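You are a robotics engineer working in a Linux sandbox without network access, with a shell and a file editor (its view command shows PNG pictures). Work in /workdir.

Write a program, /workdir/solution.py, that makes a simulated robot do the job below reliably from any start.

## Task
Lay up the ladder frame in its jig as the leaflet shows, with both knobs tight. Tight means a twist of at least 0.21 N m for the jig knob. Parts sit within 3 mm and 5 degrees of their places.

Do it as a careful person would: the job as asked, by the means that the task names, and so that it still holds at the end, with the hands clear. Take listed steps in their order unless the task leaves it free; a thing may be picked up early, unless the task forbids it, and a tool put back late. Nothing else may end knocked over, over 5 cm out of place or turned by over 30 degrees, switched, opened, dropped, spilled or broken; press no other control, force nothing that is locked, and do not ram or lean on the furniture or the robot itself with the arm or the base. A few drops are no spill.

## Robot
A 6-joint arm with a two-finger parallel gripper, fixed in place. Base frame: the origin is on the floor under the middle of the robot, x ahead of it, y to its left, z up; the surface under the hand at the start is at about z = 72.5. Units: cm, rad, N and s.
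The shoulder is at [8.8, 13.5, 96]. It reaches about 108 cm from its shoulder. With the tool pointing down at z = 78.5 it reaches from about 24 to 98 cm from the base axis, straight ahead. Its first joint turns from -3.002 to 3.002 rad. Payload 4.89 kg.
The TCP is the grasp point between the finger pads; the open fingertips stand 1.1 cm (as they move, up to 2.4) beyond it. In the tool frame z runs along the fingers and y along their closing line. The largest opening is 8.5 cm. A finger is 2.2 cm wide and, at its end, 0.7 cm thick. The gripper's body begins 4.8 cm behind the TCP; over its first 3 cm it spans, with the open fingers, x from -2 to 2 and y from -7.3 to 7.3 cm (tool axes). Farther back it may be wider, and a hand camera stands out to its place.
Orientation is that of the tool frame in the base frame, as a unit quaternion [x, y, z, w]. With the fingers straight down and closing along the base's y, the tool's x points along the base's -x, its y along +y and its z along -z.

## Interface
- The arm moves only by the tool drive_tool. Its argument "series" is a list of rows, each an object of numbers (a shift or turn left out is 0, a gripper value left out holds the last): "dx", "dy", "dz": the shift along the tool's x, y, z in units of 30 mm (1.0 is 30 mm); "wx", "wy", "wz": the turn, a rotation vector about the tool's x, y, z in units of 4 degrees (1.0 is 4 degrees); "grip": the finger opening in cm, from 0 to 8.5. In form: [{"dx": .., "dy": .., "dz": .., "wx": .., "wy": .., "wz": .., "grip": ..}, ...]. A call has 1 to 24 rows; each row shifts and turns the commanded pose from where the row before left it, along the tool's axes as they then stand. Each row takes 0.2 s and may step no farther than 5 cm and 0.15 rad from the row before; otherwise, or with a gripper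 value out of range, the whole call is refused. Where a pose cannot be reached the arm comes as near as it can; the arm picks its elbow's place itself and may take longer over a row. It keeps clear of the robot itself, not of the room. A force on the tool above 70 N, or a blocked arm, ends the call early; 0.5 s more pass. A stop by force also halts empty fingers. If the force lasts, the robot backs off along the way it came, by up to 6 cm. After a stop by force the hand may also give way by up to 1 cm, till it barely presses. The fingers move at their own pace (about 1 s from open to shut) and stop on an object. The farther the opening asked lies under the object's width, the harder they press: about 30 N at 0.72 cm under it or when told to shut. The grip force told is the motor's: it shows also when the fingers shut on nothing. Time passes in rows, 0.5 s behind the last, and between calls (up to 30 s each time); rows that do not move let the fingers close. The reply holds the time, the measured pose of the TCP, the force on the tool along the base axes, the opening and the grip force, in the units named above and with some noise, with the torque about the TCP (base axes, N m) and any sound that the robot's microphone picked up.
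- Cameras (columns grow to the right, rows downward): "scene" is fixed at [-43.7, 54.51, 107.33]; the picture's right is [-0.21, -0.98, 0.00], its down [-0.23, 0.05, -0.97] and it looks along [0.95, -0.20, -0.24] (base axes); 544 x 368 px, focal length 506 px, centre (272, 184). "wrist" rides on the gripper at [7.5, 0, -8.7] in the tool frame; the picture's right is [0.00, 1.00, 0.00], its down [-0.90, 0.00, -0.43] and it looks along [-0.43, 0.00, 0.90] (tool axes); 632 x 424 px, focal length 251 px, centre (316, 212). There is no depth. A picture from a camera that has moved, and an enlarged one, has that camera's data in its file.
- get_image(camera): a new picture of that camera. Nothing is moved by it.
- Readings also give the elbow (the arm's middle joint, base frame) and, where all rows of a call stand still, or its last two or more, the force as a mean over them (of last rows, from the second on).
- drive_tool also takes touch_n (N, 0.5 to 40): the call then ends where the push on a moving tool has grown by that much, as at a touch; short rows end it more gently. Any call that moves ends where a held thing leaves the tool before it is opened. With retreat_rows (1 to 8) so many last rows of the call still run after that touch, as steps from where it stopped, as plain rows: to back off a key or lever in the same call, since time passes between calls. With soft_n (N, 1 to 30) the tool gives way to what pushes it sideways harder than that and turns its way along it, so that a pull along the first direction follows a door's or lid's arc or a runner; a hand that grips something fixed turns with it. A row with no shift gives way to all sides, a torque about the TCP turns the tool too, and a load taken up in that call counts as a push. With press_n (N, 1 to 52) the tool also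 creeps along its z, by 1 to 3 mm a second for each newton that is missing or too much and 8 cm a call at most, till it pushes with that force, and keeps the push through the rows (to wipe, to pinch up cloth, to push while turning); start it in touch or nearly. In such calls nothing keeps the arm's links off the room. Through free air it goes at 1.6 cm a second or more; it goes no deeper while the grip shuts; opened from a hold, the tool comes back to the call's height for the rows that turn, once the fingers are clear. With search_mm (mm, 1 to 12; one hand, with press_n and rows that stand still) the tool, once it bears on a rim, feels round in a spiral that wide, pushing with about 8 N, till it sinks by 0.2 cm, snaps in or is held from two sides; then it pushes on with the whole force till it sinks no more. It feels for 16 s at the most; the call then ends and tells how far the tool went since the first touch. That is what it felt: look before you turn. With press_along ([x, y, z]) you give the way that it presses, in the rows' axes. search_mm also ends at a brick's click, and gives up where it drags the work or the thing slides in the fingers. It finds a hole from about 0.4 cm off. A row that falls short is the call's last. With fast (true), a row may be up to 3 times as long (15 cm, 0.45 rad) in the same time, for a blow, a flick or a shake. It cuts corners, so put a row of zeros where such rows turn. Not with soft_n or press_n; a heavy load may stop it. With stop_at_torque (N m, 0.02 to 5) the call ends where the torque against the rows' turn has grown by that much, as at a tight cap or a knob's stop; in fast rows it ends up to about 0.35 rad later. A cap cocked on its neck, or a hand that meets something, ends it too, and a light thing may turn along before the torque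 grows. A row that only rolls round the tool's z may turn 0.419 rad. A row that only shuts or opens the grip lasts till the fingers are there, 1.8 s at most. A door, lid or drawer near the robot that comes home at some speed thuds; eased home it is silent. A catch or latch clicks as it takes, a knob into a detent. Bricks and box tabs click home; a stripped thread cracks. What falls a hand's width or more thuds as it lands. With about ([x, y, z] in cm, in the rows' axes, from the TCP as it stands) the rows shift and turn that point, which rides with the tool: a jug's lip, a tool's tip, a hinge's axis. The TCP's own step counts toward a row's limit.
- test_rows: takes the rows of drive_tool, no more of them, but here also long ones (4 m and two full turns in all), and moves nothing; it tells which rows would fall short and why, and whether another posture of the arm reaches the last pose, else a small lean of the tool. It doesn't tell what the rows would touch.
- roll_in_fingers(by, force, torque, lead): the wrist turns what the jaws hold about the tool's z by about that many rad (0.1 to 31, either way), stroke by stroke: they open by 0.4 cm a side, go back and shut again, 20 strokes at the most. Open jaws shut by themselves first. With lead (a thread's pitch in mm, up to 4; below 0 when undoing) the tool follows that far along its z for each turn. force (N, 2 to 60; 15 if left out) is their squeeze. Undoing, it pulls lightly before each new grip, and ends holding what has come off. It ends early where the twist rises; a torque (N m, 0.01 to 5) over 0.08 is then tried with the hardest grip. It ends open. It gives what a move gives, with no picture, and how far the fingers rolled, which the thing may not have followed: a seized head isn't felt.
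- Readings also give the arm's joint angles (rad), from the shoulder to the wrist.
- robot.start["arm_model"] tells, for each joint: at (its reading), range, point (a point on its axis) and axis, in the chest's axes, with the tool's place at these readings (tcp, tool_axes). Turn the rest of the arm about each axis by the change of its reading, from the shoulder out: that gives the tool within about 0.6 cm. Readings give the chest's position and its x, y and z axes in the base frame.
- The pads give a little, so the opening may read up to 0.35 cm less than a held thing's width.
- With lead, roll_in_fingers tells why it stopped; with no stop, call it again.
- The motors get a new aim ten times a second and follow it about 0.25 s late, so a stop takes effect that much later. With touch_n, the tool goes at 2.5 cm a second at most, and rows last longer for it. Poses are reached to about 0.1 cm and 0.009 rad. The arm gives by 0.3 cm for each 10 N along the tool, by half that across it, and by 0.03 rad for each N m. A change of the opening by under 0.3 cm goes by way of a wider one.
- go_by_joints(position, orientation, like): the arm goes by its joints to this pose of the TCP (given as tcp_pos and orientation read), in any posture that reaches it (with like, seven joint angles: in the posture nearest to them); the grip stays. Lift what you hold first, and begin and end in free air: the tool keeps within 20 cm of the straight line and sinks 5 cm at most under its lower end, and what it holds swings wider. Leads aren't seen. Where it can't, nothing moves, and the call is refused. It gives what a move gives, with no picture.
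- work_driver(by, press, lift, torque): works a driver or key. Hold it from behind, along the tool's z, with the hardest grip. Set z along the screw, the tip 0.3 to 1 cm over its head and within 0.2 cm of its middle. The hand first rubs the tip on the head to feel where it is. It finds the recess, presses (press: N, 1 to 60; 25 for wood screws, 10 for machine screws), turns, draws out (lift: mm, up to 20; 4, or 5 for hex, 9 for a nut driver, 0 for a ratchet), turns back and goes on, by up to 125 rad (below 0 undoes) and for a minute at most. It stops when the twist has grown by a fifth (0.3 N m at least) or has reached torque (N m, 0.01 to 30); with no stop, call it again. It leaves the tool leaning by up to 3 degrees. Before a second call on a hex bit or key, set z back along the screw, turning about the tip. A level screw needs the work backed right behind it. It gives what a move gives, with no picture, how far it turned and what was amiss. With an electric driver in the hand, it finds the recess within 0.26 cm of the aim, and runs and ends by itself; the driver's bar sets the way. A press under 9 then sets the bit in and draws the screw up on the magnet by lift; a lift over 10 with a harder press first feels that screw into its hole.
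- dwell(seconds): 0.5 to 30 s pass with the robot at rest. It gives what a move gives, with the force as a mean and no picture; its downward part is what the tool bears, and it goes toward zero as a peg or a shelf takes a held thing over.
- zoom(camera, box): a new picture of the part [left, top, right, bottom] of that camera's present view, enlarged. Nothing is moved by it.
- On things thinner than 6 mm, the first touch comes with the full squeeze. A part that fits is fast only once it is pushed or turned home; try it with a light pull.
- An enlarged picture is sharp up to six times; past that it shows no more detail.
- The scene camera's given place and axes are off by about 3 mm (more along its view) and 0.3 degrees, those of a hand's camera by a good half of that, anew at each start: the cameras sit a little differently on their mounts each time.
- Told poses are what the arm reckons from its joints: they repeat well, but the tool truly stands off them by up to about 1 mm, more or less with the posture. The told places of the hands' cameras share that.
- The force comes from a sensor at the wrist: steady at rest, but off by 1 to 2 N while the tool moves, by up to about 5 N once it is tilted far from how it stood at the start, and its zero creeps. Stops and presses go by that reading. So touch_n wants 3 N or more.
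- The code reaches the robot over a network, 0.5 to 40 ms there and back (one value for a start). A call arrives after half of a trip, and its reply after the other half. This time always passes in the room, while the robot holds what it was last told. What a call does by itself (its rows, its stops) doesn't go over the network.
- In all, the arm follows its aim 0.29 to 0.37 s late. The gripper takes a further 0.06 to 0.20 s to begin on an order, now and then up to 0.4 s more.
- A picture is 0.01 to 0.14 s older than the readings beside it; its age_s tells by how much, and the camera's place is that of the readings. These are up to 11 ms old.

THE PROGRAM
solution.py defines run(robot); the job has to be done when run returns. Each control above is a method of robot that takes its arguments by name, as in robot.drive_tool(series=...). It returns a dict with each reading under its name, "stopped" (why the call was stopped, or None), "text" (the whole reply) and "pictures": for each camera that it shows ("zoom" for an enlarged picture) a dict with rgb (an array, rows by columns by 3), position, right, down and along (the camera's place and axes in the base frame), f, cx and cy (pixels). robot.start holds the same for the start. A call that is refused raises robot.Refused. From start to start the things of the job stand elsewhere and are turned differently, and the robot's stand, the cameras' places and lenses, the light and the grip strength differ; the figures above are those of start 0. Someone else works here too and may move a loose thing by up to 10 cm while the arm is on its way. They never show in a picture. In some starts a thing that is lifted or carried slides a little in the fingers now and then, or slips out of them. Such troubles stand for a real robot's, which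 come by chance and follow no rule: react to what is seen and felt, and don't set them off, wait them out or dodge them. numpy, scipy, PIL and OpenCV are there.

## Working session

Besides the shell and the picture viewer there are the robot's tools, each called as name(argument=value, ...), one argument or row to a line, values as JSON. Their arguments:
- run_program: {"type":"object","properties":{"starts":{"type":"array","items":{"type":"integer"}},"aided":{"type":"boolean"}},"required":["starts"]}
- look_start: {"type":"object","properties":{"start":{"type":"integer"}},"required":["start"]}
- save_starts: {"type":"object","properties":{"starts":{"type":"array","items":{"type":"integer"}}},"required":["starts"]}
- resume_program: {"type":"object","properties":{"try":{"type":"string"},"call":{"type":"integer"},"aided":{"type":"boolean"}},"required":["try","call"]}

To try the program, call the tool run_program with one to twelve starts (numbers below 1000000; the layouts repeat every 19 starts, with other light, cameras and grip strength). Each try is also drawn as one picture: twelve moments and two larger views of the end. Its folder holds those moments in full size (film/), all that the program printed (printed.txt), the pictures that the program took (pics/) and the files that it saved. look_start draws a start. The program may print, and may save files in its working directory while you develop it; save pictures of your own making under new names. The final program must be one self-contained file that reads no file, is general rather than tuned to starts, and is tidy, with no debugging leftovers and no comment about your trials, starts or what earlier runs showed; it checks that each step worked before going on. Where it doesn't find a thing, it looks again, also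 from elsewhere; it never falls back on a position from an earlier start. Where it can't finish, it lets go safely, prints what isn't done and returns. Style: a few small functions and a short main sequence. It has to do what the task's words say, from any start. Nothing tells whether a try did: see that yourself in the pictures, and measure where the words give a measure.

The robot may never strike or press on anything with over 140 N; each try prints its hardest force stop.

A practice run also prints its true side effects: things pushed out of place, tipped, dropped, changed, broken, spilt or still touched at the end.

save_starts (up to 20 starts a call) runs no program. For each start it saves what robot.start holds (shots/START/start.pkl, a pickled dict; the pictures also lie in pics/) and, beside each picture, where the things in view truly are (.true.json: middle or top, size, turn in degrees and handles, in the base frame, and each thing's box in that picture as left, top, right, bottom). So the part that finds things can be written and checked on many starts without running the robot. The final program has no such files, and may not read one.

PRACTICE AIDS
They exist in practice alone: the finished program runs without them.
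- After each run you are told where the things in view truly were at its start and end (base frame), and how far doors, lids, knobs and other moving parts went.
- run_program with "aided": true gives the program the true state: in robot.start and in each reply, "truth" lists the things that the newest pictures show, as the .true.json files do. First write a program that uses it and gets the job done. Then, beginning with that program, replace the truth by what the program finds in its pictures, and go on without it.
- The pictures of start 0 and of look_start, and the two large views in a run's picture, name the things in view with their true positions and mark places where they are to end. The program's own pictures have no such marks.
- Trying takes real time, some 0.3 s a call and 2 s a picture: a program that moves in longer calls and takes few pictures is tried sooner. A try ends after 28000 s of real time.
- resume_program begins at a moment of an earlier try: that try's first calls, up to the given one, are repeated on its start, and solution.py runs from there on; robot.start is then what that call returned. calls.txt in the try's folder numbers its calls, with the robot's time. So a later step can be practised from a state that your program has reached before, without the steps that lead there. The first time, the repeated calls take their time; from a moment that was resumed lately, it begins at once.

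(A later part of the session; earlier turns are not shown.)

```bash
cd /workdir; cat src/c_vision.py src/d_detect.py
```

```text
# ---------------------------------------------------------------- measuring in pictures

class View:
    """A picture of the wrist camera, with the hand as it stood."""

    def __init__(self, picture, hand, lens):
        self.told = np.eye(4)
        self.told[:3] = np.array([picture[key] for key in ('right', 'down', 'along', 'position')]).T
        self.told = pose(self.told[:3, 3], twist_of(self.told)[3:])
        self.hand, self.lens, self.f = hand, lens, picture['f']
        self.centre = np.array([picture['cx'], picture['cy']]) - 0.5
        self.size = np.array(picture['rgb'].shape[1::-1])
        self.image = cv2.GaussianBlur(np.sqrt(picture['rgb'].astype(np.float32)), (0, 0), 0.8)
        self.unexplained = np.ones(self.size[::-1], np.float32)

    def without(self, things):
        """The same view, in which the edges of these things do not count."""
        view, mask = copy(self), np.ones(self.size[::-1], np.uint8)
        for thing in things:
            points, pixels, normals, _ = self.outline(thing, things, True)
            scales = self.f / norm(points - self.camera[:3, 3], axis=1)
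            if thing.kind is LEAFLET:
                mask &= cv2.resize(np.uint8(self.free_of(thing, 0)), self.size)
            for pixel, half, scale in zip(pixels, 0.2 * normals[:, ::-1] * (-1, 1), scales):
                ends = np.round([pixel - half * scale, pixel + half * scale]).astype(int)
                cv2.line(mask, *ends.tolist(), 0, max(2, int(0.16 * scale)))
        view.unexplained = mask.astype(np.float32)
        return view

    @property
    def camera(self):
        return self.told @ self.lens

    @cached_property
    def rays(self):
        """The directions of every fourth pixel."""
        pixels = np.stack(np.meshgrid(*(np.arange(2, side, 4) for side in self.size)), axis=-1)
        return unit(np.dstack([(pixels - self.centre) / self.f, np.ones(pixels.shape[:2])]) @ self.camera[:3, :3].T)

    def free_of(self, thing, swell):
        eye = self.camera[:3, 3]
        return ~thing.hides(eye + 150 * self.rays.reshape(-1, 3), eye, swell).reshape(self.rays.shape[:2])

    @cached_property
    def worth(self):
        """How much each pixel tells of the bench: nothing where the hand is, little at a slant."""
        worth = (self.free_of(self.hand, 0.25) * np.maximum(-self.rays[..., 2], 0) ** 4).astype(np.float32)
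        return cv2.resize(cv2.erode(worth, np.ones((3, 3)), borderValue=0), self.size)

    def merit(self, point):
        """How well the view shows that point."""
        if not self.shows(point):
            return 0
        column, row = self.project(point).astype(int)
        return np.sqrt(self.worth[row, column]) * self.f / norm(point - self.camera[:3, 3])

    def project(self, points):
        local = apply(inv(self.camera), points)
        return local[..., :2] / np.maximum(local[..., 2:], 0.01) * self.f + self.centre

    def shows(self, points, margin=4):
        pixels = self.project(points)
        return np.all((pixels > margin) & (pixels < self.size - margin), axis=-1)

    def sample(self, pixels):
        return cv2.remap(self.image, pixels.astype(np.float32), None, cv2.INTER_CUBIC)

    def visible(self, points, others):
        """Which points are in the picture, with neither the hand nor the others before them."""
        shown, eye = self.shows(points), self.camera[:3, 3]
        for other in [self.hand, *others]:
            shown[shown] = ~other.hides(points[shown], eye, 0.12 if other is self.hand else -0.02)
        return shown

    def outline(self, thing, others, streaks=False):
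        """The thing's visible edge points, their pixels, and the edges' normals and lengths in the picture."""
        index = thing.shape.seen_from(apply(inv(thing.pose), self.camera[:3, 3]), streaks and abs(thing.pose[2, 2]) < 0.7)
        others = [other for other in others if other is not thing]
        index = index[self.visible(apply(thing.pose, thing.shape.points[index]), others)]
        points = apply(thing.pose, thing.shape.points[index])
        pixels = self.project(points)
        along = self.project(points + thing.shape.along[index] @ thing.pose[:3, :3].T) - pixels
        return points, pixels, unit(along)[:, ::-1] * (1, -1), norm(along, axis=1)

    def slopes(self, pixels, normals, offsets):
        """How steeply the picture changes across the edges and along them, at these offsets."""
        along = normals[:, ::-1] * (-1, 1)
        line = pixels[:, None] + offsets[..., None] * normals[:, None]
        patch = [[self.sample(line + (a * along + n * normals)[:, None]) for n in (-0.5, 0.5)] for a in (-1, 1)]
        (a, b), (c, d) = patch
        return norm(b + d - a - c, axis=2) / 2, norm(c + d - a - b, axis=2) / 4

    def edges(self, thing, others, reach):
        """A row for each edge point: the point, the way that moves it across its edge, the miss,
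        the width of the search and the weight."""
        points, pixels, normals, _ = self.outline(thing, others)
        if len(points) == 0:
            return np.zeros((0, 9))
        local = apply(inv(self.camera), points)
        scale = self.f / local[:, 2]
        steps = np.linspace(-1, 1, 21)
        span = np.maximum(reach * scale, 2.5)
        across, along = self.slopes(pixels, normals, span[:, None] * steps)
        strength = np.maximum(across - along, 0)
        peak = (across[:, 1:-1] >= across[:, 2:]) & (across[:, 1:-1] > across[:, :-2])
        merit = peak * strength[:, 1:-1] / (strength[:, 1:-1] + 1.5) * np.exp(-steps[1:-1] ** 2)
        rows, best = np.arange(len(points)), merit.argmax(axis=1) + 1
        before, at, after = (across[rows, best + k] for k in (-1, 0, 1))
        fraction = np.clip(0.5 * (before - after) / np.minimum(before - 2 * at + after, -1e-6), -1, 1)
        miss = (steps[best] + 0.1 * fraction) * span / scale
        weight = peak[rows, best - 1] * np.tanh(strength[rows, best] / 0.4) ** 2 / (0.05 ** 2 + (1.5 / scale) ** 2)
        push = np.c_[normals, -np.sum(normals * local[:, :2], axis=1) / local[:, 2]] @ self.camera[:3, :3].T
        return np.c_[points, push, miss, span / scale, weight]


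def rates(edges, frame):
    """How the misses change as the edge points shift and turn in the frame's axes."""
    points, push = edges[:, :3], edges[:, 3:6]
    return np.c_[push @ frame[:3, :3], np.cross(points - frame[:3, 3], push) @ frame[:3, :3]]


def best_step(J, edges, slack, offset):
    """Robust least squares: the step that removes the misses without straying far beyond the slack."""
    miss, span, weight = edges[:, 6:].T
    stiffness, step = np.diag(1 / np.square(slack)), np.zeros(len(slack))
    for width in (0.6, 0.4, 0.25, 0.2, 0.2):
        weighted = J.T * weight / (1 + ((miss - J @ step) / (width * span)) ** 2)
        step = np.linalg.solve(weighted @ J + stiffness, weighted @ miss - stiffness @ offset)
    return step


def fit(thing, views, others=(), slack=(1, 1, 0.2, 0.01, 0.01, 0.3), axes=None, reaches=(0.6, 0.35, 0.2, 0.1, 0.06)):
    """Move the thing till its edges lie on those in the pictures; slack is how far it may be off."""
    frame, moved = np.eye(4) if axes is None else axes.copy(), np.zeros(6)
    for reach in reaches:
        frame[:3, 3] = thing.place
        edges = np.vstack([np.zeros((0, 9))] + [view.edges(thing, others, reach) for view in views])
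        step = best_step(rates(edges, frame), edges, slack, moved)
        thing.pose = frame @ pose(step[:3], step[3:]) @ inv(frame) @ thing.pose
        moved += step
    thing.score = agreement(thing, views, others)
    return thing


def agreement(thing, views, others=()):
    """The share of the thing's visible edges that the pictures bear out."""
    found, length = 0.0, 2.0
    for view in views:
        points, pixels, normals, lengths = view.outline(thing, others, True)
        if len(points):
            scale = view.f / norm(points - view.camera[:3, 3], axis=1)
            across, along = view.slopes(pixels, normals, np.maximum(0.05 * scale, 0.7)[:, None] * np.linspace(-1, 1, 5))
            marks = (across ** 2 / (across ** 2 + 6 * along ** 2 + 0.2 ** 2)).max(axis=1)
            marks *= 0.4 + 0.6 * view.unexplained[tuple(pixels.round().astype(int).T[::-1])]
            found, length = found + marks @ (lengths / scale), length + np.sum(lengths / scale)
    return float(found / length)


def calibrate(jig, views, lens):
    """Fit the jig's pose and the camera's error on its mount together."""
    slack, moved = [5, 5, 0.03, 0.002, 0.002, 0.3] + [0.2] * 3 + [0.004] * 3, np.zeros(12)
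    for reach in (1.2, 0.9, 0.6, 0.4, 0.3, 0.2, 0.12, 0.08, 0.06):
        frame = pose(jig.place)
        edges = [view.edges(jig, (), reach) for view in views]
        J = np.vstack([np.c_[rates(rows, frame), -rates(rows, view.camera)] for rows, view in zip(edges, views)])
        step = best_step(J, np.vstack(edges), slack, moved)
        jig.pose = frame @ pose(step[:3], step[3:6]) @ inv(frame) @ jig.pose
        lens[:] = lens @ pose(step[6:9], step[9:])
        moved += step
    jig.score = agreement(jig, views)


def heading(T):
    return np.arctan2(T[1, 0], T[0, 0])


# ---------------------------------------------------------------- finding things

def tint_of(rooted):
    red, green, blue = np.moveaxis(np.log(rooted ** 2 + 8), -1, 0)
    return np.stack([red - green, blue - green, green], axis=-1)


def likeness(tint, kind):
    spread = np.array([0.12, 0.1, 0.4]) + 0.25 * np.abs(kind.tint)
    return np.exp(-0.5 * np.sum(((tint - kind.tint) / spread) ** 2, axis=-1))


def resting(kind, height):
    """The poses in which the part may rest on a surface at that height."""
    poses = [pose(turn=turn) for turn in [(0, 0, 0), *kind.tumbles]]
    return [flat(z=height - apply(T, kind.shape.corners)[:, 2].min()) @ T for T in poses]


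def best_views(thing, views, count=5):
    return sorted(views, key=lambda view: -view.merit(thing.place))[:count]


def is_apart(thing, others):
    return all(thing.gap_to(other) > (-0.2 if other.kind is thing.kind else -0.45) for other in others)


def is_borne(thing, others, play):
    """Whether the thing is over the bench, and rests on it or against one of the others."""
    height = apply(thing.pose, thing.shape.corners)[:, 2].min() - BENCH
    depths = [apply(inv(other.pose), thing.place)[1] for other in others if other.kind is JIG]
    if height < -play or not all(FRONT - 2 < depth < BACK for depth in depths):
        return False
    return height < play or any(thing.gap_to(other) < play for other in others if other.kind is not LEAFLET)


def likeliest(fits, others):
    """The best of the fits that can be true; if none can, one without a score."""
    fits = sorted(fits, key=lambda thing: -thing.rank)
    return next((thing for thing in fits if is_apart(thing, others) and is_borne(thing, others, 0.35)),
                replace(fits[0], score=0))


def varied(part, frame, turn, shift=(0, 0, 0)):
    """A copy of the part, turned about the frame's origin and shifted along its axes."""
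    return replace(part, pose=frame @ pose(shift, turn) @ inv(frame) @ part.pose)


def refit(part, views, others):
    """The best of many fits of a part that may lean any way; one that rests level is preferred."""
    axis = part.pose[:3, 2 * part.kind.round]
    middle = flat(*apply(part.pose, part.shape.middles[0]), np.arctan2(axis[1], axis[0]))
    step = 0.15 if part.kind.size[0] > 5 else 0.3
    fits = [fit(varied(part, middle, (0, 0, yaw * step)), views, others, (1, 1, 0.5, 0.001, 0.001, 0.2))
            for yaw in (0, -0.5, 0.5)]
    for level in fits:
        level.score += 0.03
    for tilt, roll, reach in product(range(-2, 3), (0, -0.4, 0.4), (0.9, 1.6)):
        fits.append(fit(varied(part, middle, (roll, tilt * step, 0)), views, others, (1, 1, 1, 0.2, 0.2, 0.2),
                        reaches=np.geomspace(reach, 0.06, 7)))
    return likeliest(fits, others)


def refit_stemmed(part, views, others):
    """A lying part shows much the same outline end for end: try both ways."""
    middle = pose(apply(part.pose, (0, 0, (part.kind.size[2] - part.kind.stem) / 2)))
    return likeliest([refit(varied(part, middle, (0, 0, yaw)), views, others) for yaw in (0, np.pi)], others)


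def refit_bar(bar, views, others):
    """A bar's long edges tell neither how far along it lies nor which side is up: try the choices."""
    bar = refit(bar, views, others)
    guesses = [varied(bar, bar.pose @ pose(bar.shape.middles[0]), roll, (shift, 0, 0))
               for shift, roll in product(np.arange(-4, 5) / 2, [(0, 0, 0), *bar.kind.tumbles])]
    return likeliest([fit(replace(bar, pose=bar.kind.righted(guess.pose)), views, others, (0.5, 0.5, 0.3, 0.03, 0.03, 0.03))
                      for guess in guesses], others)


class Chart:
    """An area of the bench as the views show it from above, at any height, less the known things."""
    CELL = 0.2

    def __init__(self, views, frame, size, known):
        self.views, self.known, self.levels = [view.without(known) for view in views], list(known), {}
        self.cells = [fft.next_fast_len(int(side / self.CELL)) for side in size]
        self.frame = frame @ flat(*(-self.CELL / 2 * np.array(self.cells)))
        tints = np.vstack([tint_of(view.image[:300:4, ::4]).reshape(-1, 3) for view in views])
        self.bench = np.median(tints[(tints[:, 0] < -0.08) & (tints[:, 1] < -0.02)], axis=0)

    def overhead(self, view, z):
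        """The view laid on the level z, how much each cell of it is worth, and where its edges count."""
        local = (inv(view.camera) @ self.frame @ flat(z=z))[:3, [0, 1, 3]] * (self.CELL, self.CELL, 1)
        warp = np.array([[view.f, 0, view.centre[0]], [0, view.f, view.centre[1]], [0, 0, 1]]) @ local
        image, worth, new = (cv2.warpPerspective(layer, warp, self.cells, flags=cv2.INTER_LINEAR | cv2.WARP_INVERSE_MAP)
                             for layer in (view.image, view.worth, view.unexplained))
        shown = (worth[2::5, 2::5] > 0).astype(np.float32)
        rows, columns = np.nonzero(shown)
        points = apply(self.frame, np.c_[(5 * np.c_[columns, rows] + 2) * self.CELL, np.full(len(rows), z)])
        for screen in self.known:
            if screen.kind not in PARTS:
                shown[rows, columns] *= ~screen.hides(points, view.camera[:3, 3], -0.3)
        return image, worth * cv2.resize(shown, self.cells), new

    def level(self, z):
        """The spectrum of the edges' doubled directions, and the tints, averaged over the views."""
        z = round(z * 2) / 2
        if z not in self.levels:
            edges, colours, cover = 0, 0, 0
            for view in self.views:
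                image, worth, new = self.overhead(view, z)
                gx, gy = cv2.Sobel(image, -1, 1, 0), cv2.Sobel(image, -1, 0, 1)
                xx, yy, xy = (cv2.transform(term, np.ones((1, 3))) for term in (gx * gx, gy * gy, gx * gy))
                edges = edges + (xx - yy + 2j * xy) * (worth * new / (xx + yy + 12))
                colours, cover = colours + image * worth[..., None], cover + worth
            self.levels[z] = fft.fft2(edges / (cover + 0.1)), tint_of(colours / (cover[..., None] + 1e-6)) - self.bench
        return self.levels[z]

    def stamp(self, points, weights):
        """The spectrum with which a pattern of weighted points is matched."""
        stamp, cells = np.zeros(self.cells[::-1], np.complex64), np.round(points / self.CELL)
        np.add.at(stamp, (cells.imag.astype(int) % len(stamp), cells.real.astype(int) % len(stamp.T)), weights)
        return fft.fft2(stamp).conj() / np.float32(abs(weights).sum())

    def guesses(self, kind, rest):
        """The poses, best first, at which outline and colour match a part that rests this way."""
        shape, eye = kind.shape, apply(inv(rest), (0, 0, 1000))
        index = shape.seen_from(eye, True)
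        points, along = apply(rest, shape.points[index]), (shape.along[index] @ rest[:2, :3].T) @ (1, 1j)
        height = points[:, 2].min() if kind is LEAFLET else np.average(points[:, 2], weights=abs(along))
        keep = (abs(points[:, 2] - height) < 1.2) & (abs(along) > 0.01)
        outline, along = points[keep, :2] @ (1, 1j), along[keep]
        grid = box(*(np.arange(side.min(), side.max(), self.CELL) for side in points.T[:2]), [-1])
        inside = grid[shape.hides(apply(inv(rest), grid), eye, -0.12), :2] @ (1, 1j)
        upright = abs(rest[2, 2]) > 0.9
        span = 1.2 if kind is LEAFLET else 2 * np.pi if kind is RACK or kind.stem and not upright else np.pi
        turns = 1 if upright and kind.round else int(span * abs(outline).max() / 0.7) + 8
        edges, tints = self.level(height)
        colours = fft.fft2(likeness(tints, kind).astype(np.float32))
        best, yaws = np.zeros((2, *self.cells[::-1]), np.float32)
        for yaw in (np.arange(turns) - turns // 2) * span / turns:
            spin = np.exp(1j * yaw)
            by_edges = fft.ifft2(edges * self.stamp(outline * spin, -(along * spin) ** 2 / abs(along))).real
            match = by_edges * (0.2 + fft.ifft2(colours * self.stamp(inside * spin, np.ones(len(inside)))).real)
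            yaws[match > best] = yaw
            best = np.maximum(best, match)
        rows, columns = np.nonzero((best == cv2.dilate(best, np.ones((7, 7)))) & (best > 0.05))
        for r, c in sorted(zip(rows, columns), key=lambda cell: -best[cell])[:60]:
            yield Thing(shape, self.frame @ flat(c * self.CELL, r * self.CELL, 0, yaws[r, c]) @ rest, kind, best[r, c])

    def matches(self, kind, count, heights, places=()):
        """Where a thing of that kind may be: so many guesses for each way of resting, and the given places."""
        guesses = [Thing(kind.shape, T, kind) for T in places]
        for rest in (rest for height in heights for rest in resting(kind, height)):
            guesses += islice((guess for guess in self.guesses(kind, rest)
                               if is_borne(guess, self.known, 0.7) and is_apart(guess, self.known)), count)
        for thing in guesses:
            views = best_views(thing, self.views)
            reaches = (3, 2, 1.2, 0.6, 0.3) if kind is LEAFLET else (0.6, 0.35, 0.2, 0.1)
            fit(thing, views, self.known, (2, 2, 0.003, 0.0003, 0.0003, 0.2), reaches=reaches)
            thing.score = thing.rank * (0.4 + 0.6 * self.colour_match(thing, views))
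        return guesses

    def colour_match(self, thing, views):
        """How well the thing's top has the colour of its kind, from 0 to 1."""
        corners = apply(thing.pose, thing.shape.solids[0])
        top = corners[corners[:, 2] > corners[:, 2].max() - 0.7]
        points = np.vstack([top + share * (top.mean(axis=0) - top) for share in (0.2, 0.35, 0.5)]) + 0.05 * UP
        marks = [np.zeros(1)]
        for view in views:
            shown = points[view.visible(points, self.known)]
            if len(shown):
                marks.append(likeness(tint_of(view.sample(view.project(shown)[None]))[0] - self.bench, thing.kind))
        return min(1.0, np.concatenate(marks).mean() / 0.5) if thing.kind is not LEAFLET else 1.0
```

```bash
cd /workdir; cat src/e_arm.py src/f_plan.py
```

```text
# ---------------------------------------------------------------- the arm

def tool_pose(position, yaw, pitch=0):
    """The fingers point down, leaning by pitch toward the heading yaw."""
    return flat(*position, yaw) @ pose(turn=(0, np.pi - pitch, 0))


def posture(T):
    """For a pose of the tool: how far the arm is stretched, and the angles of its first and last joint."""
    wrist = T[:3, 3] - 24.2 * T[:3, 2] - (6, 0, 96)
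    first = np.arctan2(wrist[1], wrist[0]) - np.arcsin(min(1, 13.3 / norm(wrist[:2])))
    side = np.array([-np.sin(first), np.cos(first), 0])
    back = unit(np.cross(side, T[:3, 2]))
    return norm(wrist + 10 * back - 13.3 * side), first, np.arctan2(-T[:3, 1] @ back, T[:3, 0] @ back)


def reachable(T, spare=1.0):
    stretch, _, last = posture(T)
    return 20 < stretch < 81 - 1.5 * spare and abs(last) < 3.0 - 0.15 * spare


def lean_and_yaw(T):
    axis = np.cross(-UP, T[:3, 2])
    lean = unit(axis) * np.arctan2(norm(axis), -T[2, 2])
    y = Rotation.from_rotvec(-lean).apply(T[:3, 1])
    return lean, np.arctan2(-y[0], y[1])


def way(start, goal, step):
    """Poses along a straight line; the hand turns the way round that its last joint allows."""
    (lean0, yaw0), (lean1, yaw1) = lean_and_yaw(start), lean_and_yaw(goal)
    _, first, last = np.subtract(posture(goal), posture(start))
    turn = first - last + wrap(yaw1 - yaw0 - first + last)
    shift = goal[:3, 3] - start[:3, 3]
    count = int(max(norm(shift) / step, np.hypot(turn, norm(lean1 - lean0)) / 0.13)) + 1
    return [pose(start[:3, 3] + t * shift, lean0 + t * (lean1 - lean0)) @ tool_pose((0, 0, 0), yaw0 + t * turn)
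            for t in np.linspace(0, 1, count + 1)[1:]]


class Arm:
    def __init__(self, robot):
        self.robot, self.lens = robot, np.eye(4)
        self.note({**robot.start, 'stopped': None})

    def note(self, reply, aim=None):
        """Keep the readings. Rows count from the commanded pose, which is reckoned here and drawn to the measured."""
        self.reply, self.gap = reply, reply['finger_gap']
        self.pose = self.aim = pose(reply['tcp_pos'], Rotation.from_quat(reply['orientation']).as_rotvec())
        if aim is not None and not reply['stopped'] and norm(aim[:3, 3] - self.pose[:3, 3]) < 0.4:
            self.aim = aim @ pose(*np.split(twist_of(inv(aim) @ self.pose) / 2, 2))
        if 'left the tool' in (reply['stopped'] or ''):
            raise Trouble('the part slipped out of the fingers')
        return reply

    def follow(self, poses, **options):
        """Drive through the poses; false where the arm stopped early."""
        for first in range(0, len(poses), 24):
            stretch, rows = poses[first:first + 24], []
            for before, after in zip([self.aim, *stretch], stretch):
                step = twist_of(inv(before) @ after) / np.repeat((3, np.radians(4)), 3)
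                rows.append(dict(zip(('dx', 'dy', 'dz', 'wx', 'wy', 'wz'), step.tolist())))
            if self.note(self.robot.drive_tool(series=rows, **options), stretch[-1])['stopped']:
                return False
        return True

    def move(self, *goals, step=4.0):
        poses = [self.aim]
        for goal in goals:
            poses += way(poses[-1], goal, step)
        if not self.follow(poses[1:]):
            raise Trouble('the arm stopped: %s' % self.reply['stopped'])

    def feel(self, goal, force=5, step=0.4):
        """Move gently; false where the tool touched something on the way."""
        return self.follow(way(self.aim, goal, step), touch_n=force)

    def press(self, force, search):
        """Push straight down, feeling round so many mm for the way in."""
        down = (-UP @ self.pose[:3, :3]).tolist()
        self.note(self.robot.drive_tool(series=[{}] * 3, press_n=force, press_along=down, search_mm=search))

    def grip(self, opening):
        self.note(self.robot.drive_tool(series=[{'grip': float(np.clip(opening, 0, 8.5))}]), self.aim)

    def hand(self):
        return Thing(gripper(round(self.gap, 1)), self.pose)

    def view(self):
        return View(self.robot.get_image(camera='wrist')['pictures']['wrist'], self.hand(), self.lens)

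    def enlarge(self, view, points):
        """A closer picture of those of the points that the view shows."""
        pixels = view.project(points[view.shows(points)])
        if len(pixels) == 0:
            return []
        low, high = pixels.min(axis=0), pixels.max(axis=0)
        size = view.size * np.clip(1.3 * ((high - low) / view.size).max(), 0.25, 0.7)
        corner = np.clip((low + high - size) / 2, 0, view.size - size)
        reply = self.robot.zoom(camera='wrist', box=[int(k) for k in (*corner, *(corner + size))])
        return [View(reply['pictures']['zoom'], view.hand, self.lens)]


# ---------------------------------------------------------------- planning grasps

def raised(T, height):
    return flat(z=height) @ T


class Obstacles:
    def __init__(self, things):
        self.things = things
        self.cloud = np.vstack([apply(thing.pose, thing.shape.cloud) for thing in things] + [np.zeros((0, 3))])
        self.middles = np.array([apply(thing.pose, thing.shape.corners.mean(axis=0)) for thing in things])
        self.radii = np.array([norm(np.ptp(thing.shape.corners, axis=0)) * 0.7 for thing in things])

    def room(self, shape, T, within=1.0):
        """How far a shape at that pose is from the obstacles, up to within."""
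        corners = apply(T, shape.corners)
        low, high = corners.min(axis=0) - within, corners.max(axis=0) + within
        near = self.cloud[np.all((self.cloud > low) & (self.cloud < high), axis=1)]
        room = shape.distance(apply(inv(T), near), within).min(initial=within)
        for thing, middle, radius in zip(self.things, self.middles, self.radii):
            close = corners[norm(corners - middle, axis=1) < radius + within]
            if len(close):
                room = min(room, thing.shape.distance(apply(inv(thing.pose), close), within).min())
        return room

    def crowding(self, T, opening):
        """A cost for how tight it is for the hand to come down to that pose; infinite where it cannot."""
        hand = gripper(round(opening, 1))
        if not (reachable(T) and reachable(raised(T, 12), 0.5)) or apply(T, hand.corners)[:, 2].min() < BENCH + 0.18:
            return np.inf
        if self.room(hand, T) < 0.14:
            return np.inf
        room = min(self.room(hand, raised(T, height)) for height in (0.7, 3))
        return np.inf if room < 0.14 else 1.5 * (1 - room) ** 2


@dataclass
class Grasp:
    tool: np.ndarray             # in the part's frame
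    width: float
    cost: float = 0.0
    offset: float = 0.0          # how far from the part's middle it holds
    opening: float = 0.0
    slide: np.ndarray = None     # the shift that frees the part before it is lifted


def grasps_on(kind, hold, up):
    """The grasps on one hold of a part that lies with this direction upward."""
    axis, spans = hold
    y, width = np.eye(3)[axis], np.ptp(spans[axis])
    level = pose(np.mean(spans, axis=1))
    level[:3, :3] = np.c_[unit(np.cross(y, up)), y, unit(up - y * up[axis])]
    steps = [np.linspace(*span, int(np.ptp(span) / 0.2) + 1) for span in spans]
    steps[axis] = [np.mean(spans[axis])]
    face, middle, corners = (apply(inv(level), points) for points in (box(*steps), kind.shape.middles[0], kind.shape.corners))
    length = face[:, 0].max()
    xs = np.arange(0, length + 0.9, 0.4 if length < 2.5 else 1.5)
    for pitch, x in product(np.arange(-6, 7) * 0.15, np.unique([-xs, xs])):
        near = face[abs(face[:, 0] - x) < 3]
        floor = (corners if length < 2.5 else near)[:, 2].min() + 0.22
        for z in np.unique(np.maximum(floor, np.arange(near[:, 2].min() - 0.95, near[:, 2].max(), 0.4))):
            tip = tool_pose((x, 0, z + 1.1 * abs(np.sin(pitch))), 0, pitch)
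            on_pad = (near - tip[:3, 3]) @ tip[:3, :3]
            bite = np.minimum(1.1 - abs(on_pad[:, 0]), -on_pad[:, 2])
            depth = -on_pad[bite > 0, 2].min(initial=0)
            if bite.max() > 0.22 and depth < 3:
                offset = abs(near[bite > 0, 0].mean() - middle[0])
                cost = abs(pitch) + 0.25 * offset + 1.5 * max(0, 1 - bite.max()) ** 2 + 0.25 * abs(depth - 1.7)
                yield Grasp(level @ tip @ flat(z=-fingertip(width)), width, cost + 0.5 * (hold is not kind.holds[0]), offset)


def grasps_of(part):
    """All grasps on a part as it lies, cheapest first; each with its likes from other sides."""
    kind, up, grasps = part.kind, part.pose[2, :3], []
    upright = up[2] > 0.97
    start = flat(yaw=np.arctan2(up[1], up[0]) * (kind.round and not upright))
    for hold in kind.holds:
        if abs(up @ start[:3, hold[0]]) < 0.65:
            skews = (0, -0.17, 0.17) if kind.round and hold[0] == 2 else (0,)
            options = product(grasps_on(kind, hold, up @ start[:3, :3]), [0] if upright else [0, np.pi], skews)
            grasps += [replace(grasp, tool=start @ grasp.tool @ flat(yaw=half + skew), cost=grasp.cost + 5 * abs(skew))
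                       for grasp, half, skew in options]
    for grasp in sorted(grasps, key=lambda grasp: grasp.cost):
        tools = [spin @ grasp.tool for spin in kind.spins]
        down = up @ grasp.tool[:3, 2]
        yield [replace(grasp, tool=tool) for tool in tools if up @ tool[:3, 2] < min(-0.55, down + 0.1)]


def wobbles(kind, tool):
    """Whether it is a knob that the tool, holding it so, would not turn about its own axis."""
    return kind is KNOB and (tool[2, 2] > -0.997 or norm(tool[:2, 3]) > 0.3)


def placing(kind, grasp, seat, obstacles):
    """The cost and the pose in which the gripped part is best let go at its seat.
    A bush or a lug may be let go a little short of it, to slide home."""
    best = np.inf, None
    if grasp.offset > 2 or wobbles(kind, grasp.tool):
        return best
    hand = gripper(round(grasp.width + 0.9, 1)).corners
    for short, like in product((0, 0.5, 1.0) if kind in (BUSH, LUG) else (0,), kind.likes):
        goal = raised(seat @ like, short + THREAD * (kind is KNOB))
        T = goal @ grasp.tool
        if T[2, 2] < -0.55 and apply(like @ grasp.tool, hand)[:, 2].min() + short > 0.1:
            cost = short + 0.1 * abs(posture(T)[2]) + 0.3 * max(0, posture(T)[0] - 76)
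            if cost < best[0]:
                best = min(best, (cost + obstacles.crowding(T, grasp.width + 0.9), goal), key=lambda pair: pair[0])
    return best


def laying(kind, grasp):
    """The cost and the pose in which the gripped part is best laid on the bench: as upright as can be.
    A squat part may be let go on its edge, to tip the rest of the way; at worst, it is let go as it hangs."""
    lies, options = [(12, tool_pose((0, 0, 0), 0) @ inv(grasp.tool))], []
    for rank, rest in enumerate(resting(kind, BENCH)):
        lie = min((rest @ like for like in kind.likes), key=lambda lie: (lie @ grasp.tool)[2, 2])
        lean = lean_and_yaw(lie @ grasp.tool)[0]
        excess = max(0, norm(lean) - 0.95)
        if excess <= (0.65 if rank == 0 and kind.stem < 1 else 0):
            lies.append((3 * rank + 2 * excess, pose(turn=-excess * unit(lean * (1, kind.round, 0))) @ lie))
    for cost, lie in lies:
        lie[:3, 3] = 0, 0, BENCH - (kind.shape.corners @ lie[2, :3]).min()
        hand = apply(lie @ grasp.tool, gripper(round(grasp.width + 0.9, 1)).corners)
        drop = max(0, BENCH + 0.2 - hand[:, 2].min())
        options.append((cost + 5 * max(0, drop - 0.4), raised(lie, drop)))
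    return min(options, key=lambda option: option[0])


def freeing_slides(part, obstacles):
    """The level shifts, shortest first, after which the part can be lifted. At worst it may graze something."""
    body = part.kind.body if part.pose[2, 2] > 0.9 else part.shape
    now = min(0.1, obstacles.room(body, raised(part.pose, 0.3)) - 0.08)
    for length, angle, graze in (0, 0, 0), *product((0.6, 1.2, 2, 3, 4.5), np.arange(12) * np.pi / 6, [0]), (0, 0, 0.25):
        shift = flat(length * np.cos(angle), length * np.sin(angle))
        stages = [raised(pose(shift[:3, 3] / 2), 0.3)] + [raised(shift, height) for height in (0.3, 1, 2, 3, 4.5)]
        rooms = (obstacles.room(body, stage @ part.pose) + graze for stage in stages)
        if all(room > (now if k < 2 or length == 0 else 0.3) for k, room in enumerate(rooms)):
            yield shift


def picking(part, obstacles, further_cost):
    """The cheapest grasp with which the part can be taken from where it lies, or None."""
    best, least, itself = None, np.inf, Obstacles([part])
    slides = list(islice(freeing_slides(part, obstacles), 8))
    for likes in filter(None, grasps_of(part) if slides else ()):
        if likes[0].cost > least:
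            break
        play, extra = itself.room(gripper(round(likes[0].width + 0.4, 1)), part.pose @ likes[0].tool), None
        for grasp, margin in product(likes, (0.7, 0.3)) if play > 0 else ():
            T, cost = part.pose @ grasp.tool, grasp.cost + (0.7 - margin) + 10 * max(0, 0.18 - play)
            cost += 0.05 * abs(posture(T)[2]) + abs(T[2, 1])
            if cost + (extra or 0) < least:
                cost += obstacles.crowding(T, grasp.width + 2 * margin)
            if cost + (extra or 0) < least and obstacles.crowding(T, grasp.width) < np.inf:
                extra = further_cost(grasp) if extra is None else extra
                slide = next((shift for shift in slides if obstacles.crowding(shift @ T, grasp.width) < np.inf), None)
                if slide is not None and cost + extra < least:
                    least = cost + extra
                    best = replace(grasp, cost=least, opening=grasp.width + 2 * margin, slide=slide)
    return best


def plan_transfer(part, seat, things):
    """A grasp that serves both to take the part and to seat it, or None."""
    obstacles = Obstacles([thing for thing in things if thing is not part])
    return picking(part, obstacles, lambda grasp: placing(part.kind, grasp, seat, obstacles)[0])


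def plan_lift(part, things):
    """A grasp with which the part can be taken and laid on the bench, or None."""
    obstacles = Obstacles([thing for thing in things if thing is not part])
    lever = 2 if part.kind is RAIL else 8.5
    return picking(part, obstacles, lambda grasp: laying(part.kind, grasp)[0] if grasp.offset < lever else np.inf)


def plan_push(bar, things):
    """For a bar that the fingers cannot get round: where they start and end an endwise push that frees it, or None."""
    others = [thing for thing in things if thing is not bar]
    obstacles, top = Obstacles(others), apply(bar.pose, bar.shape.corners)[:, 2].max()
    for length, side, turn, depth in product((5, 10, 15), (1, -1), (0, np.pi), (1.2, 0.5)):
        ahead = side * unit(bar.pose[:3, 0] * (1, 1, 0))
        behind = apply(bar.pose, bar.shape.middles[0]) - ahead * (bar.kind.size[0] / 2 + 2)
        start = tool_pose((*behind[:2], top - depth + fingertip(0)), heading(bar.pose) + turn)
        shifts = [pose(k * ahead) for k in range(length + 2)]
        moved = replace(bar, pose=shifts[length] @ bar.pose)
        free = all(obstacles.crowding(shift @ start, 0) < np.inf
                   and obstacles.room(bar.shape, raised(shift @ bar.pose, 0.3)) > -0.15 for shift in shifts)
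        if free and is_borne(moved, others, 0.35) and plan_lift(moved, others):
            return start, shifts[-1] @ start
    return None


def parking(part, grasp, jig, things):
    """Another, free place on the bench for the gripped part, well within reach; failing that, its last one.
    A lying part points across the arm."""
    obstacles, lie = Obstacles([thing for thing in things if thing is not part]), laying(part.kind, grasp)[1]
    spots = [apply(jig.pose, (u, v, 0))[:2] for u, v in product(range(-60, 49, 3), range(-18, 28, 3))]
    spots = [spot for spot in spots if norm(spot) < 88 and norm(spot - part.place[:2]) > 4]
    options = [(0.2 * norm(spot - part.place[:2]) + 2 * max(0, norm(spot) - 70, 45 - norm(spot)) - 5 * room, room, spot)
               for room, spot in product((6, 4, 2.5, 1.5), spots)]
    for _, room, spot in sorted(options, key=lambda option: option[0]):
        goals = [flat(*spot, 0, yaw) @ lie for yaw in np.arange(12) * np.pi / 6]
        goals.sort(key=lambda goal: abs(goal[:2, 2] @ unit(spot)) * 4 + norm(twist_of(inv(part.pose) @ goal)[3:]))
        for goal in goals:
            inset = apply(inv(jig.pose) @ goal, part.shape.corners)[:, :2] - (LEFT, FRONT)
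            if inset.min() > 2 + room and obstacles.room(part.shape, goal, room) >= room:
                if obstacles.crowding(goal @ grasp.tool, grasp.width + 0.9) < 0.3:
                    return goal
    return part.pose
```

```bash
cd /workdir; cat src/g_cell.py
```

```text
# ---------------------------------------------------------------- getting about and looking

STOCK = [LEAFLET, RACK] + [kind for kind in PARTS for _ in kind.seats]
GROUPS = (LEAFLET, RACK), (RAIL, CLAMP, CROSS_TUBE, END_TUBE), (LUG, KNOB, BUSH, PIN)
SURVEY = [(-20, -12), (-44, -12), (-46, 4), (-42, 17), (-21, 14), (0, 12), (20, 16), (40, 17), (42, 2), (42, -13),
          (21, -13), (21, 1), (0, -15)]
LEDGES = 0, 1.2, 2.5, 3, PLATE, PLATE + 1.3, PLATE + 2.5, PLATE + 3.7      # the heights at which a part may land


class Cell:
    """The arm, and what is known of the things around it."""

    def __init__(self, robot):
        self.arm = Arm(robot)
        self.jig, self.things, self.seated = None, [], []
        self.held = self.grip = None        # the held part, and its pose in the tool frame
        self.spot = None                    # where the last step took place
        self.turns = cycle((0, 0.6, -0.6, 1.2, -1.2))
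        self.leeway = 0.0                   # after searches in vain, a fainter match counts

    def others(self, *parts):
        return [thing for thing in self.things if thing not in (*parts, self.held)]

    def loose(self, kind=None):
        return [thing for thing in self.others(*self.seated) if thing.kind in PARTS and kind in (None, thing.kind)]

    def missing(self):
        return Counter(STOCK) - Counter(thing.kind for thing in self.things)

    def empty_seats(self):
        """The kinds and seats that are still to be filled, in the leaflet's order."""
        return [(kind, seat) for kind in PARTS for seat in kind.seats
                if not any(np.allclose(part.pose, self.jig.pose @ seat) for part in self.seated)]

    def is_clear(self, obstacles, T, margin):
        """Whether the hand, at that pose, keeps its distance from the obstacles and the bench."""
        shapes = [(self.arm.hand().shape, T, margin)]
        if self.held is not None:
            shapes.append((self.held.shape, T @ self.grip, margin + 0.04 * self.held.kind.size[0]))
        return all(apply(at, shape.corners)[:, 2].min() > BENCH + gap and obstacles.room(shape, at, gap) >= gap
                   for shape, at, gap in shapes)

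    def arch(self, poses):
        """The poses, at heights at which the hand passes clear. If all things are known, what it holds is kept low."""
        obstacles, steps = Obstacles(self.others()), np.arange(len(poses))
        low, heights = self.held is not None and not self.missing(), []
        for T in poses:
            levels = np.arange(BENCH + 2 if low else max(BENCH + 16, T[2, 3]), BENCH + 60, 0.5)
            heights.append(next((z for z in levels if self.is_clear(obstacles, raised(T, z - T[2, 3]), 1.1)), BENCH + 60))
        heights[0], heights[-1] = max(heights[0], poses[0][2, 3]), max(heights[-1], poses[-1][2, 3])
        heights = (heights - 1.2 * np.maximum(abs(steps[:, None] - steps) - 1, 0)).max(axis=1)
        return [raised(T, height - T[2, 3]) for T, height in zip(poses, heights)]

    def travel(self, goal):
        """Go up, across and down to the goal; where the straight way is out of reach, by way of the jig."""
        start, step = self.arm.aim, 4.0 if self.held is None else 1.8
        middle = goal.copy()
        middle[:2, 3] = apply(self.jig.pose, (0, -8, 0))[:2] if self.jig else 0.9 * goal[:2, 3]
        for stops in (start, goal), (start, middle, goal):
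            poses = self.arch([start] + [T for a, b in zip(stops, stops[1:]) for T in way(a, b, step)])
            if all(reachable(T, 0) for T in poses[3:]):
                return self.arm.move(*poses, goal, step=step + 0.8)
        raise Trouble('no free way for the arm')

    def look(self, point, distance=35, turn=0, lean=-0.2):
        """A picture of that place from above, with the hand turned so far from the arm's heading; or none."""
        obstacles = Obstacles(self.others())
        for pitch in sorted(np.arange(-0.6, 0.9, 0.05), key=lambda pitch: abs(pitch - lean)):
            T = tool_pose((0, 0, 0), np.arctan2(point[1], point[0]) + turn, pitch)
            T[:3, 3] = point - apply(T, (7.5 - 0.24 * distance, 0, 0.97 * distance - 8.7))
            if reachable(T) and self.is_clear(obstacles, T, 1.9):
                self.travel(T)
                return [self.arm.view()]
        return []

    def look_closely(self, part, turn):
        """A slanting picture of the part, and an enlarged one."""
        views = self.look(apply(part.pose, part.shape.middles[0]), 22 + part.kind.size[0] / 2, turn, 0.1)
        return views and views + self.arm.enlarge(views[0], apply(part.pose, part.shape.cloud))

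    def find_jig(self):
        """Find the jig and set the camera right by it. Its frame has y away from the robot."""
        self.arm.grip(8.5)
        self.arm.move(raised(self.arm.aim, max(0, BENCH + 38 - self.arm.aim[2, 3])))
        ahead, views = np.arctan2(*self.arm.pose[1::-1, 3]), []
        for bearing in ahead + np.array([0, 0.6, -0.6, 1.2, -1.2]):
            self.arm.move(flat(yaw=bearing) @ tool_pose((50, 0, BENCH + 45), 0, -0.15))
            views.append(self.arm.view())
            matches = Chart(views, flat(yaw=bearing) @ flat(55, 0, BENCH), (110, 130), []).matches(JIG, 4, [0])
            for jig in sorted(matches, key=lambda jig: -jig.score)[:1]:
                if jig.score > 0.5:
                    yaw = heading(jig.pose) + np.pi * (jig.pose[:2, 1] @ jig.place[:2] < 0)
                    jig.pose = flat(*jig.place[:2], BENCH + PLATE, yaw)
                    near = [view for u, v, turn in ((0, -3, 0), (-8, 0, -1.4), (8, 0, 1.4))
                            for view in self.look(apply(jig.pose, (u, v, 0)), 32, turn)]
                    calibrate(jig, near, self.arm.lens)
                    if jig.score > 0.7:
                        self.jig, self.things, self.spot = jig, [jig], jig.place
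                        return near
        raise Trouble('the jig is not to be seen')

    def survey(self):
        turn = next(self.turns) / 2
        return [view for u, v in SURVEY for view in self.look(apply(self.jig.pose, (u, v, -PLATE)), 36, turn)]

    def nests(self, kind):
        """The places made for a part of that kind."""
        slots = [rack.pose @ slot for rack in self.things if rack.kind is RACK for slot in RACK_SLOTS]
        return [self.jig.pose @ seat for seat in kind.seats] + slots * (kind is LUG)

    def forget(self, views):
        """Strike out the loose things that the views belie."""
        for thing in self.others(self.jig, *self.seated):
            shown = [view for view in best_views(thing, views) if view.merit(thing.place) > 3]
            if len(shown) > 1 and agreement(thing, shown, self.things) < thing.kind.proof:
                log(self, 'forget', thing.kind.name, agreement(thing, shown, self.things))  # DEV
                self.things.remove(thing)

    def matches(self, views, group, heights, middle):
        """The matches, best first, for the missing things of the group: about a point, or all over the bench."""
        frame, size = (self.jig.pose @ flat(-2, 8, -PLATE), (132, 76)) if middle is None else (
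            flat(*middle[:2], BENCH, heading(self.jig.pose)), (64, 64))
        wanted = {kind: count for kind, count in self.missing().items() if kind in group}
        chart = Chart(views, frame, size, self.things) if wanted else None
        found = [thing for kind, count in wanted.items()
                 for thing in chart.matches(kind, count + 3, heights if kind in PARTS else [0], self.nests(kind))]
        return sorted(found, key=lambda thing: -thing.score)

    def inspect(self, part, views):
        """Measure a doubtful match from close by and from two sides."""
        views = self.look_closely(part, -1.1) + self.look_closely(part, 1.1) + best_views(part, views, 2)
        views = [view.without(self.things) for view in views]
        return (refit_stemmed if part.kind.stem else refit_bar)(part, views, self.things)

    def take_stock(self, views, heights, middle=None):
        """Find the missing things in the views."""
        for group in GROUPS:
            doubted = []
            for thing in self.matches(views, group, heights, middle):
                kind, alike = thing.kind, [other for other in doubted if other.kind is thing.kind]
                if self.missing()[kind] and thing.score > 0.25 and len(alike) < 5 and is_apart(thing, self.things + alike):
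                    if len(self.seated) or thing.score < 0.72 or middle is not None: log(self, 'match', thing.kind.name, thing.score, twist_of(inv(self.jig.pose) @ thing.pose))  # DEV
                    if kind in PARTS and thing.score < (0.7 if kind.stem else 0.8):
                        doubted.append(thing)
                        thing = self.inspect(thing, views)
                        log(self, '  close', thing.score, twist_of(inv(self.jig.pose) @ thing.pose), thing.pose[2, :3])  # DEV
                    if thing.score > kind.proof - self.leeway:
                        self.things.append(thing)
                        verify(self, thing)  # DEV

    def explore(self):
        """Find the jig, and the things that stand about it."""
        views = self.find_jig() + self.survey()
        calibrate(self.jig, views, self.arm.lens)
        self.take_stock(views, LEDGES[:2])
        if self.missing():
            self.take_stock(views + self.survey(), LEDGES)

    def search(self):
        """Look for what has moved: first where the last step took place, then all over the bench."""
        self.arm.grip(8.5)
        turn = next(self.turns)
        views = [view for angle in turn + np.array([0, 2.1, -2.1])
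                 for view in self.look(np.r_[self.spot[:2] + 8 * flat(yaw=angle)[:2, 0], BENCH + 2], 31, turn)]
        self.forget(views)
        keep(self, views)  # DEV
        self.take_stock(views, LEDGES, self.spot)
        if self.missing():
            views += self.survey()
            self.forget(views)
            keep(self, views)  # DEV
            self.take_stock(views, LEDGES)
        self.leeway = min(0.12, self.leeway + 0.03) if self.missing() else 0.0
```

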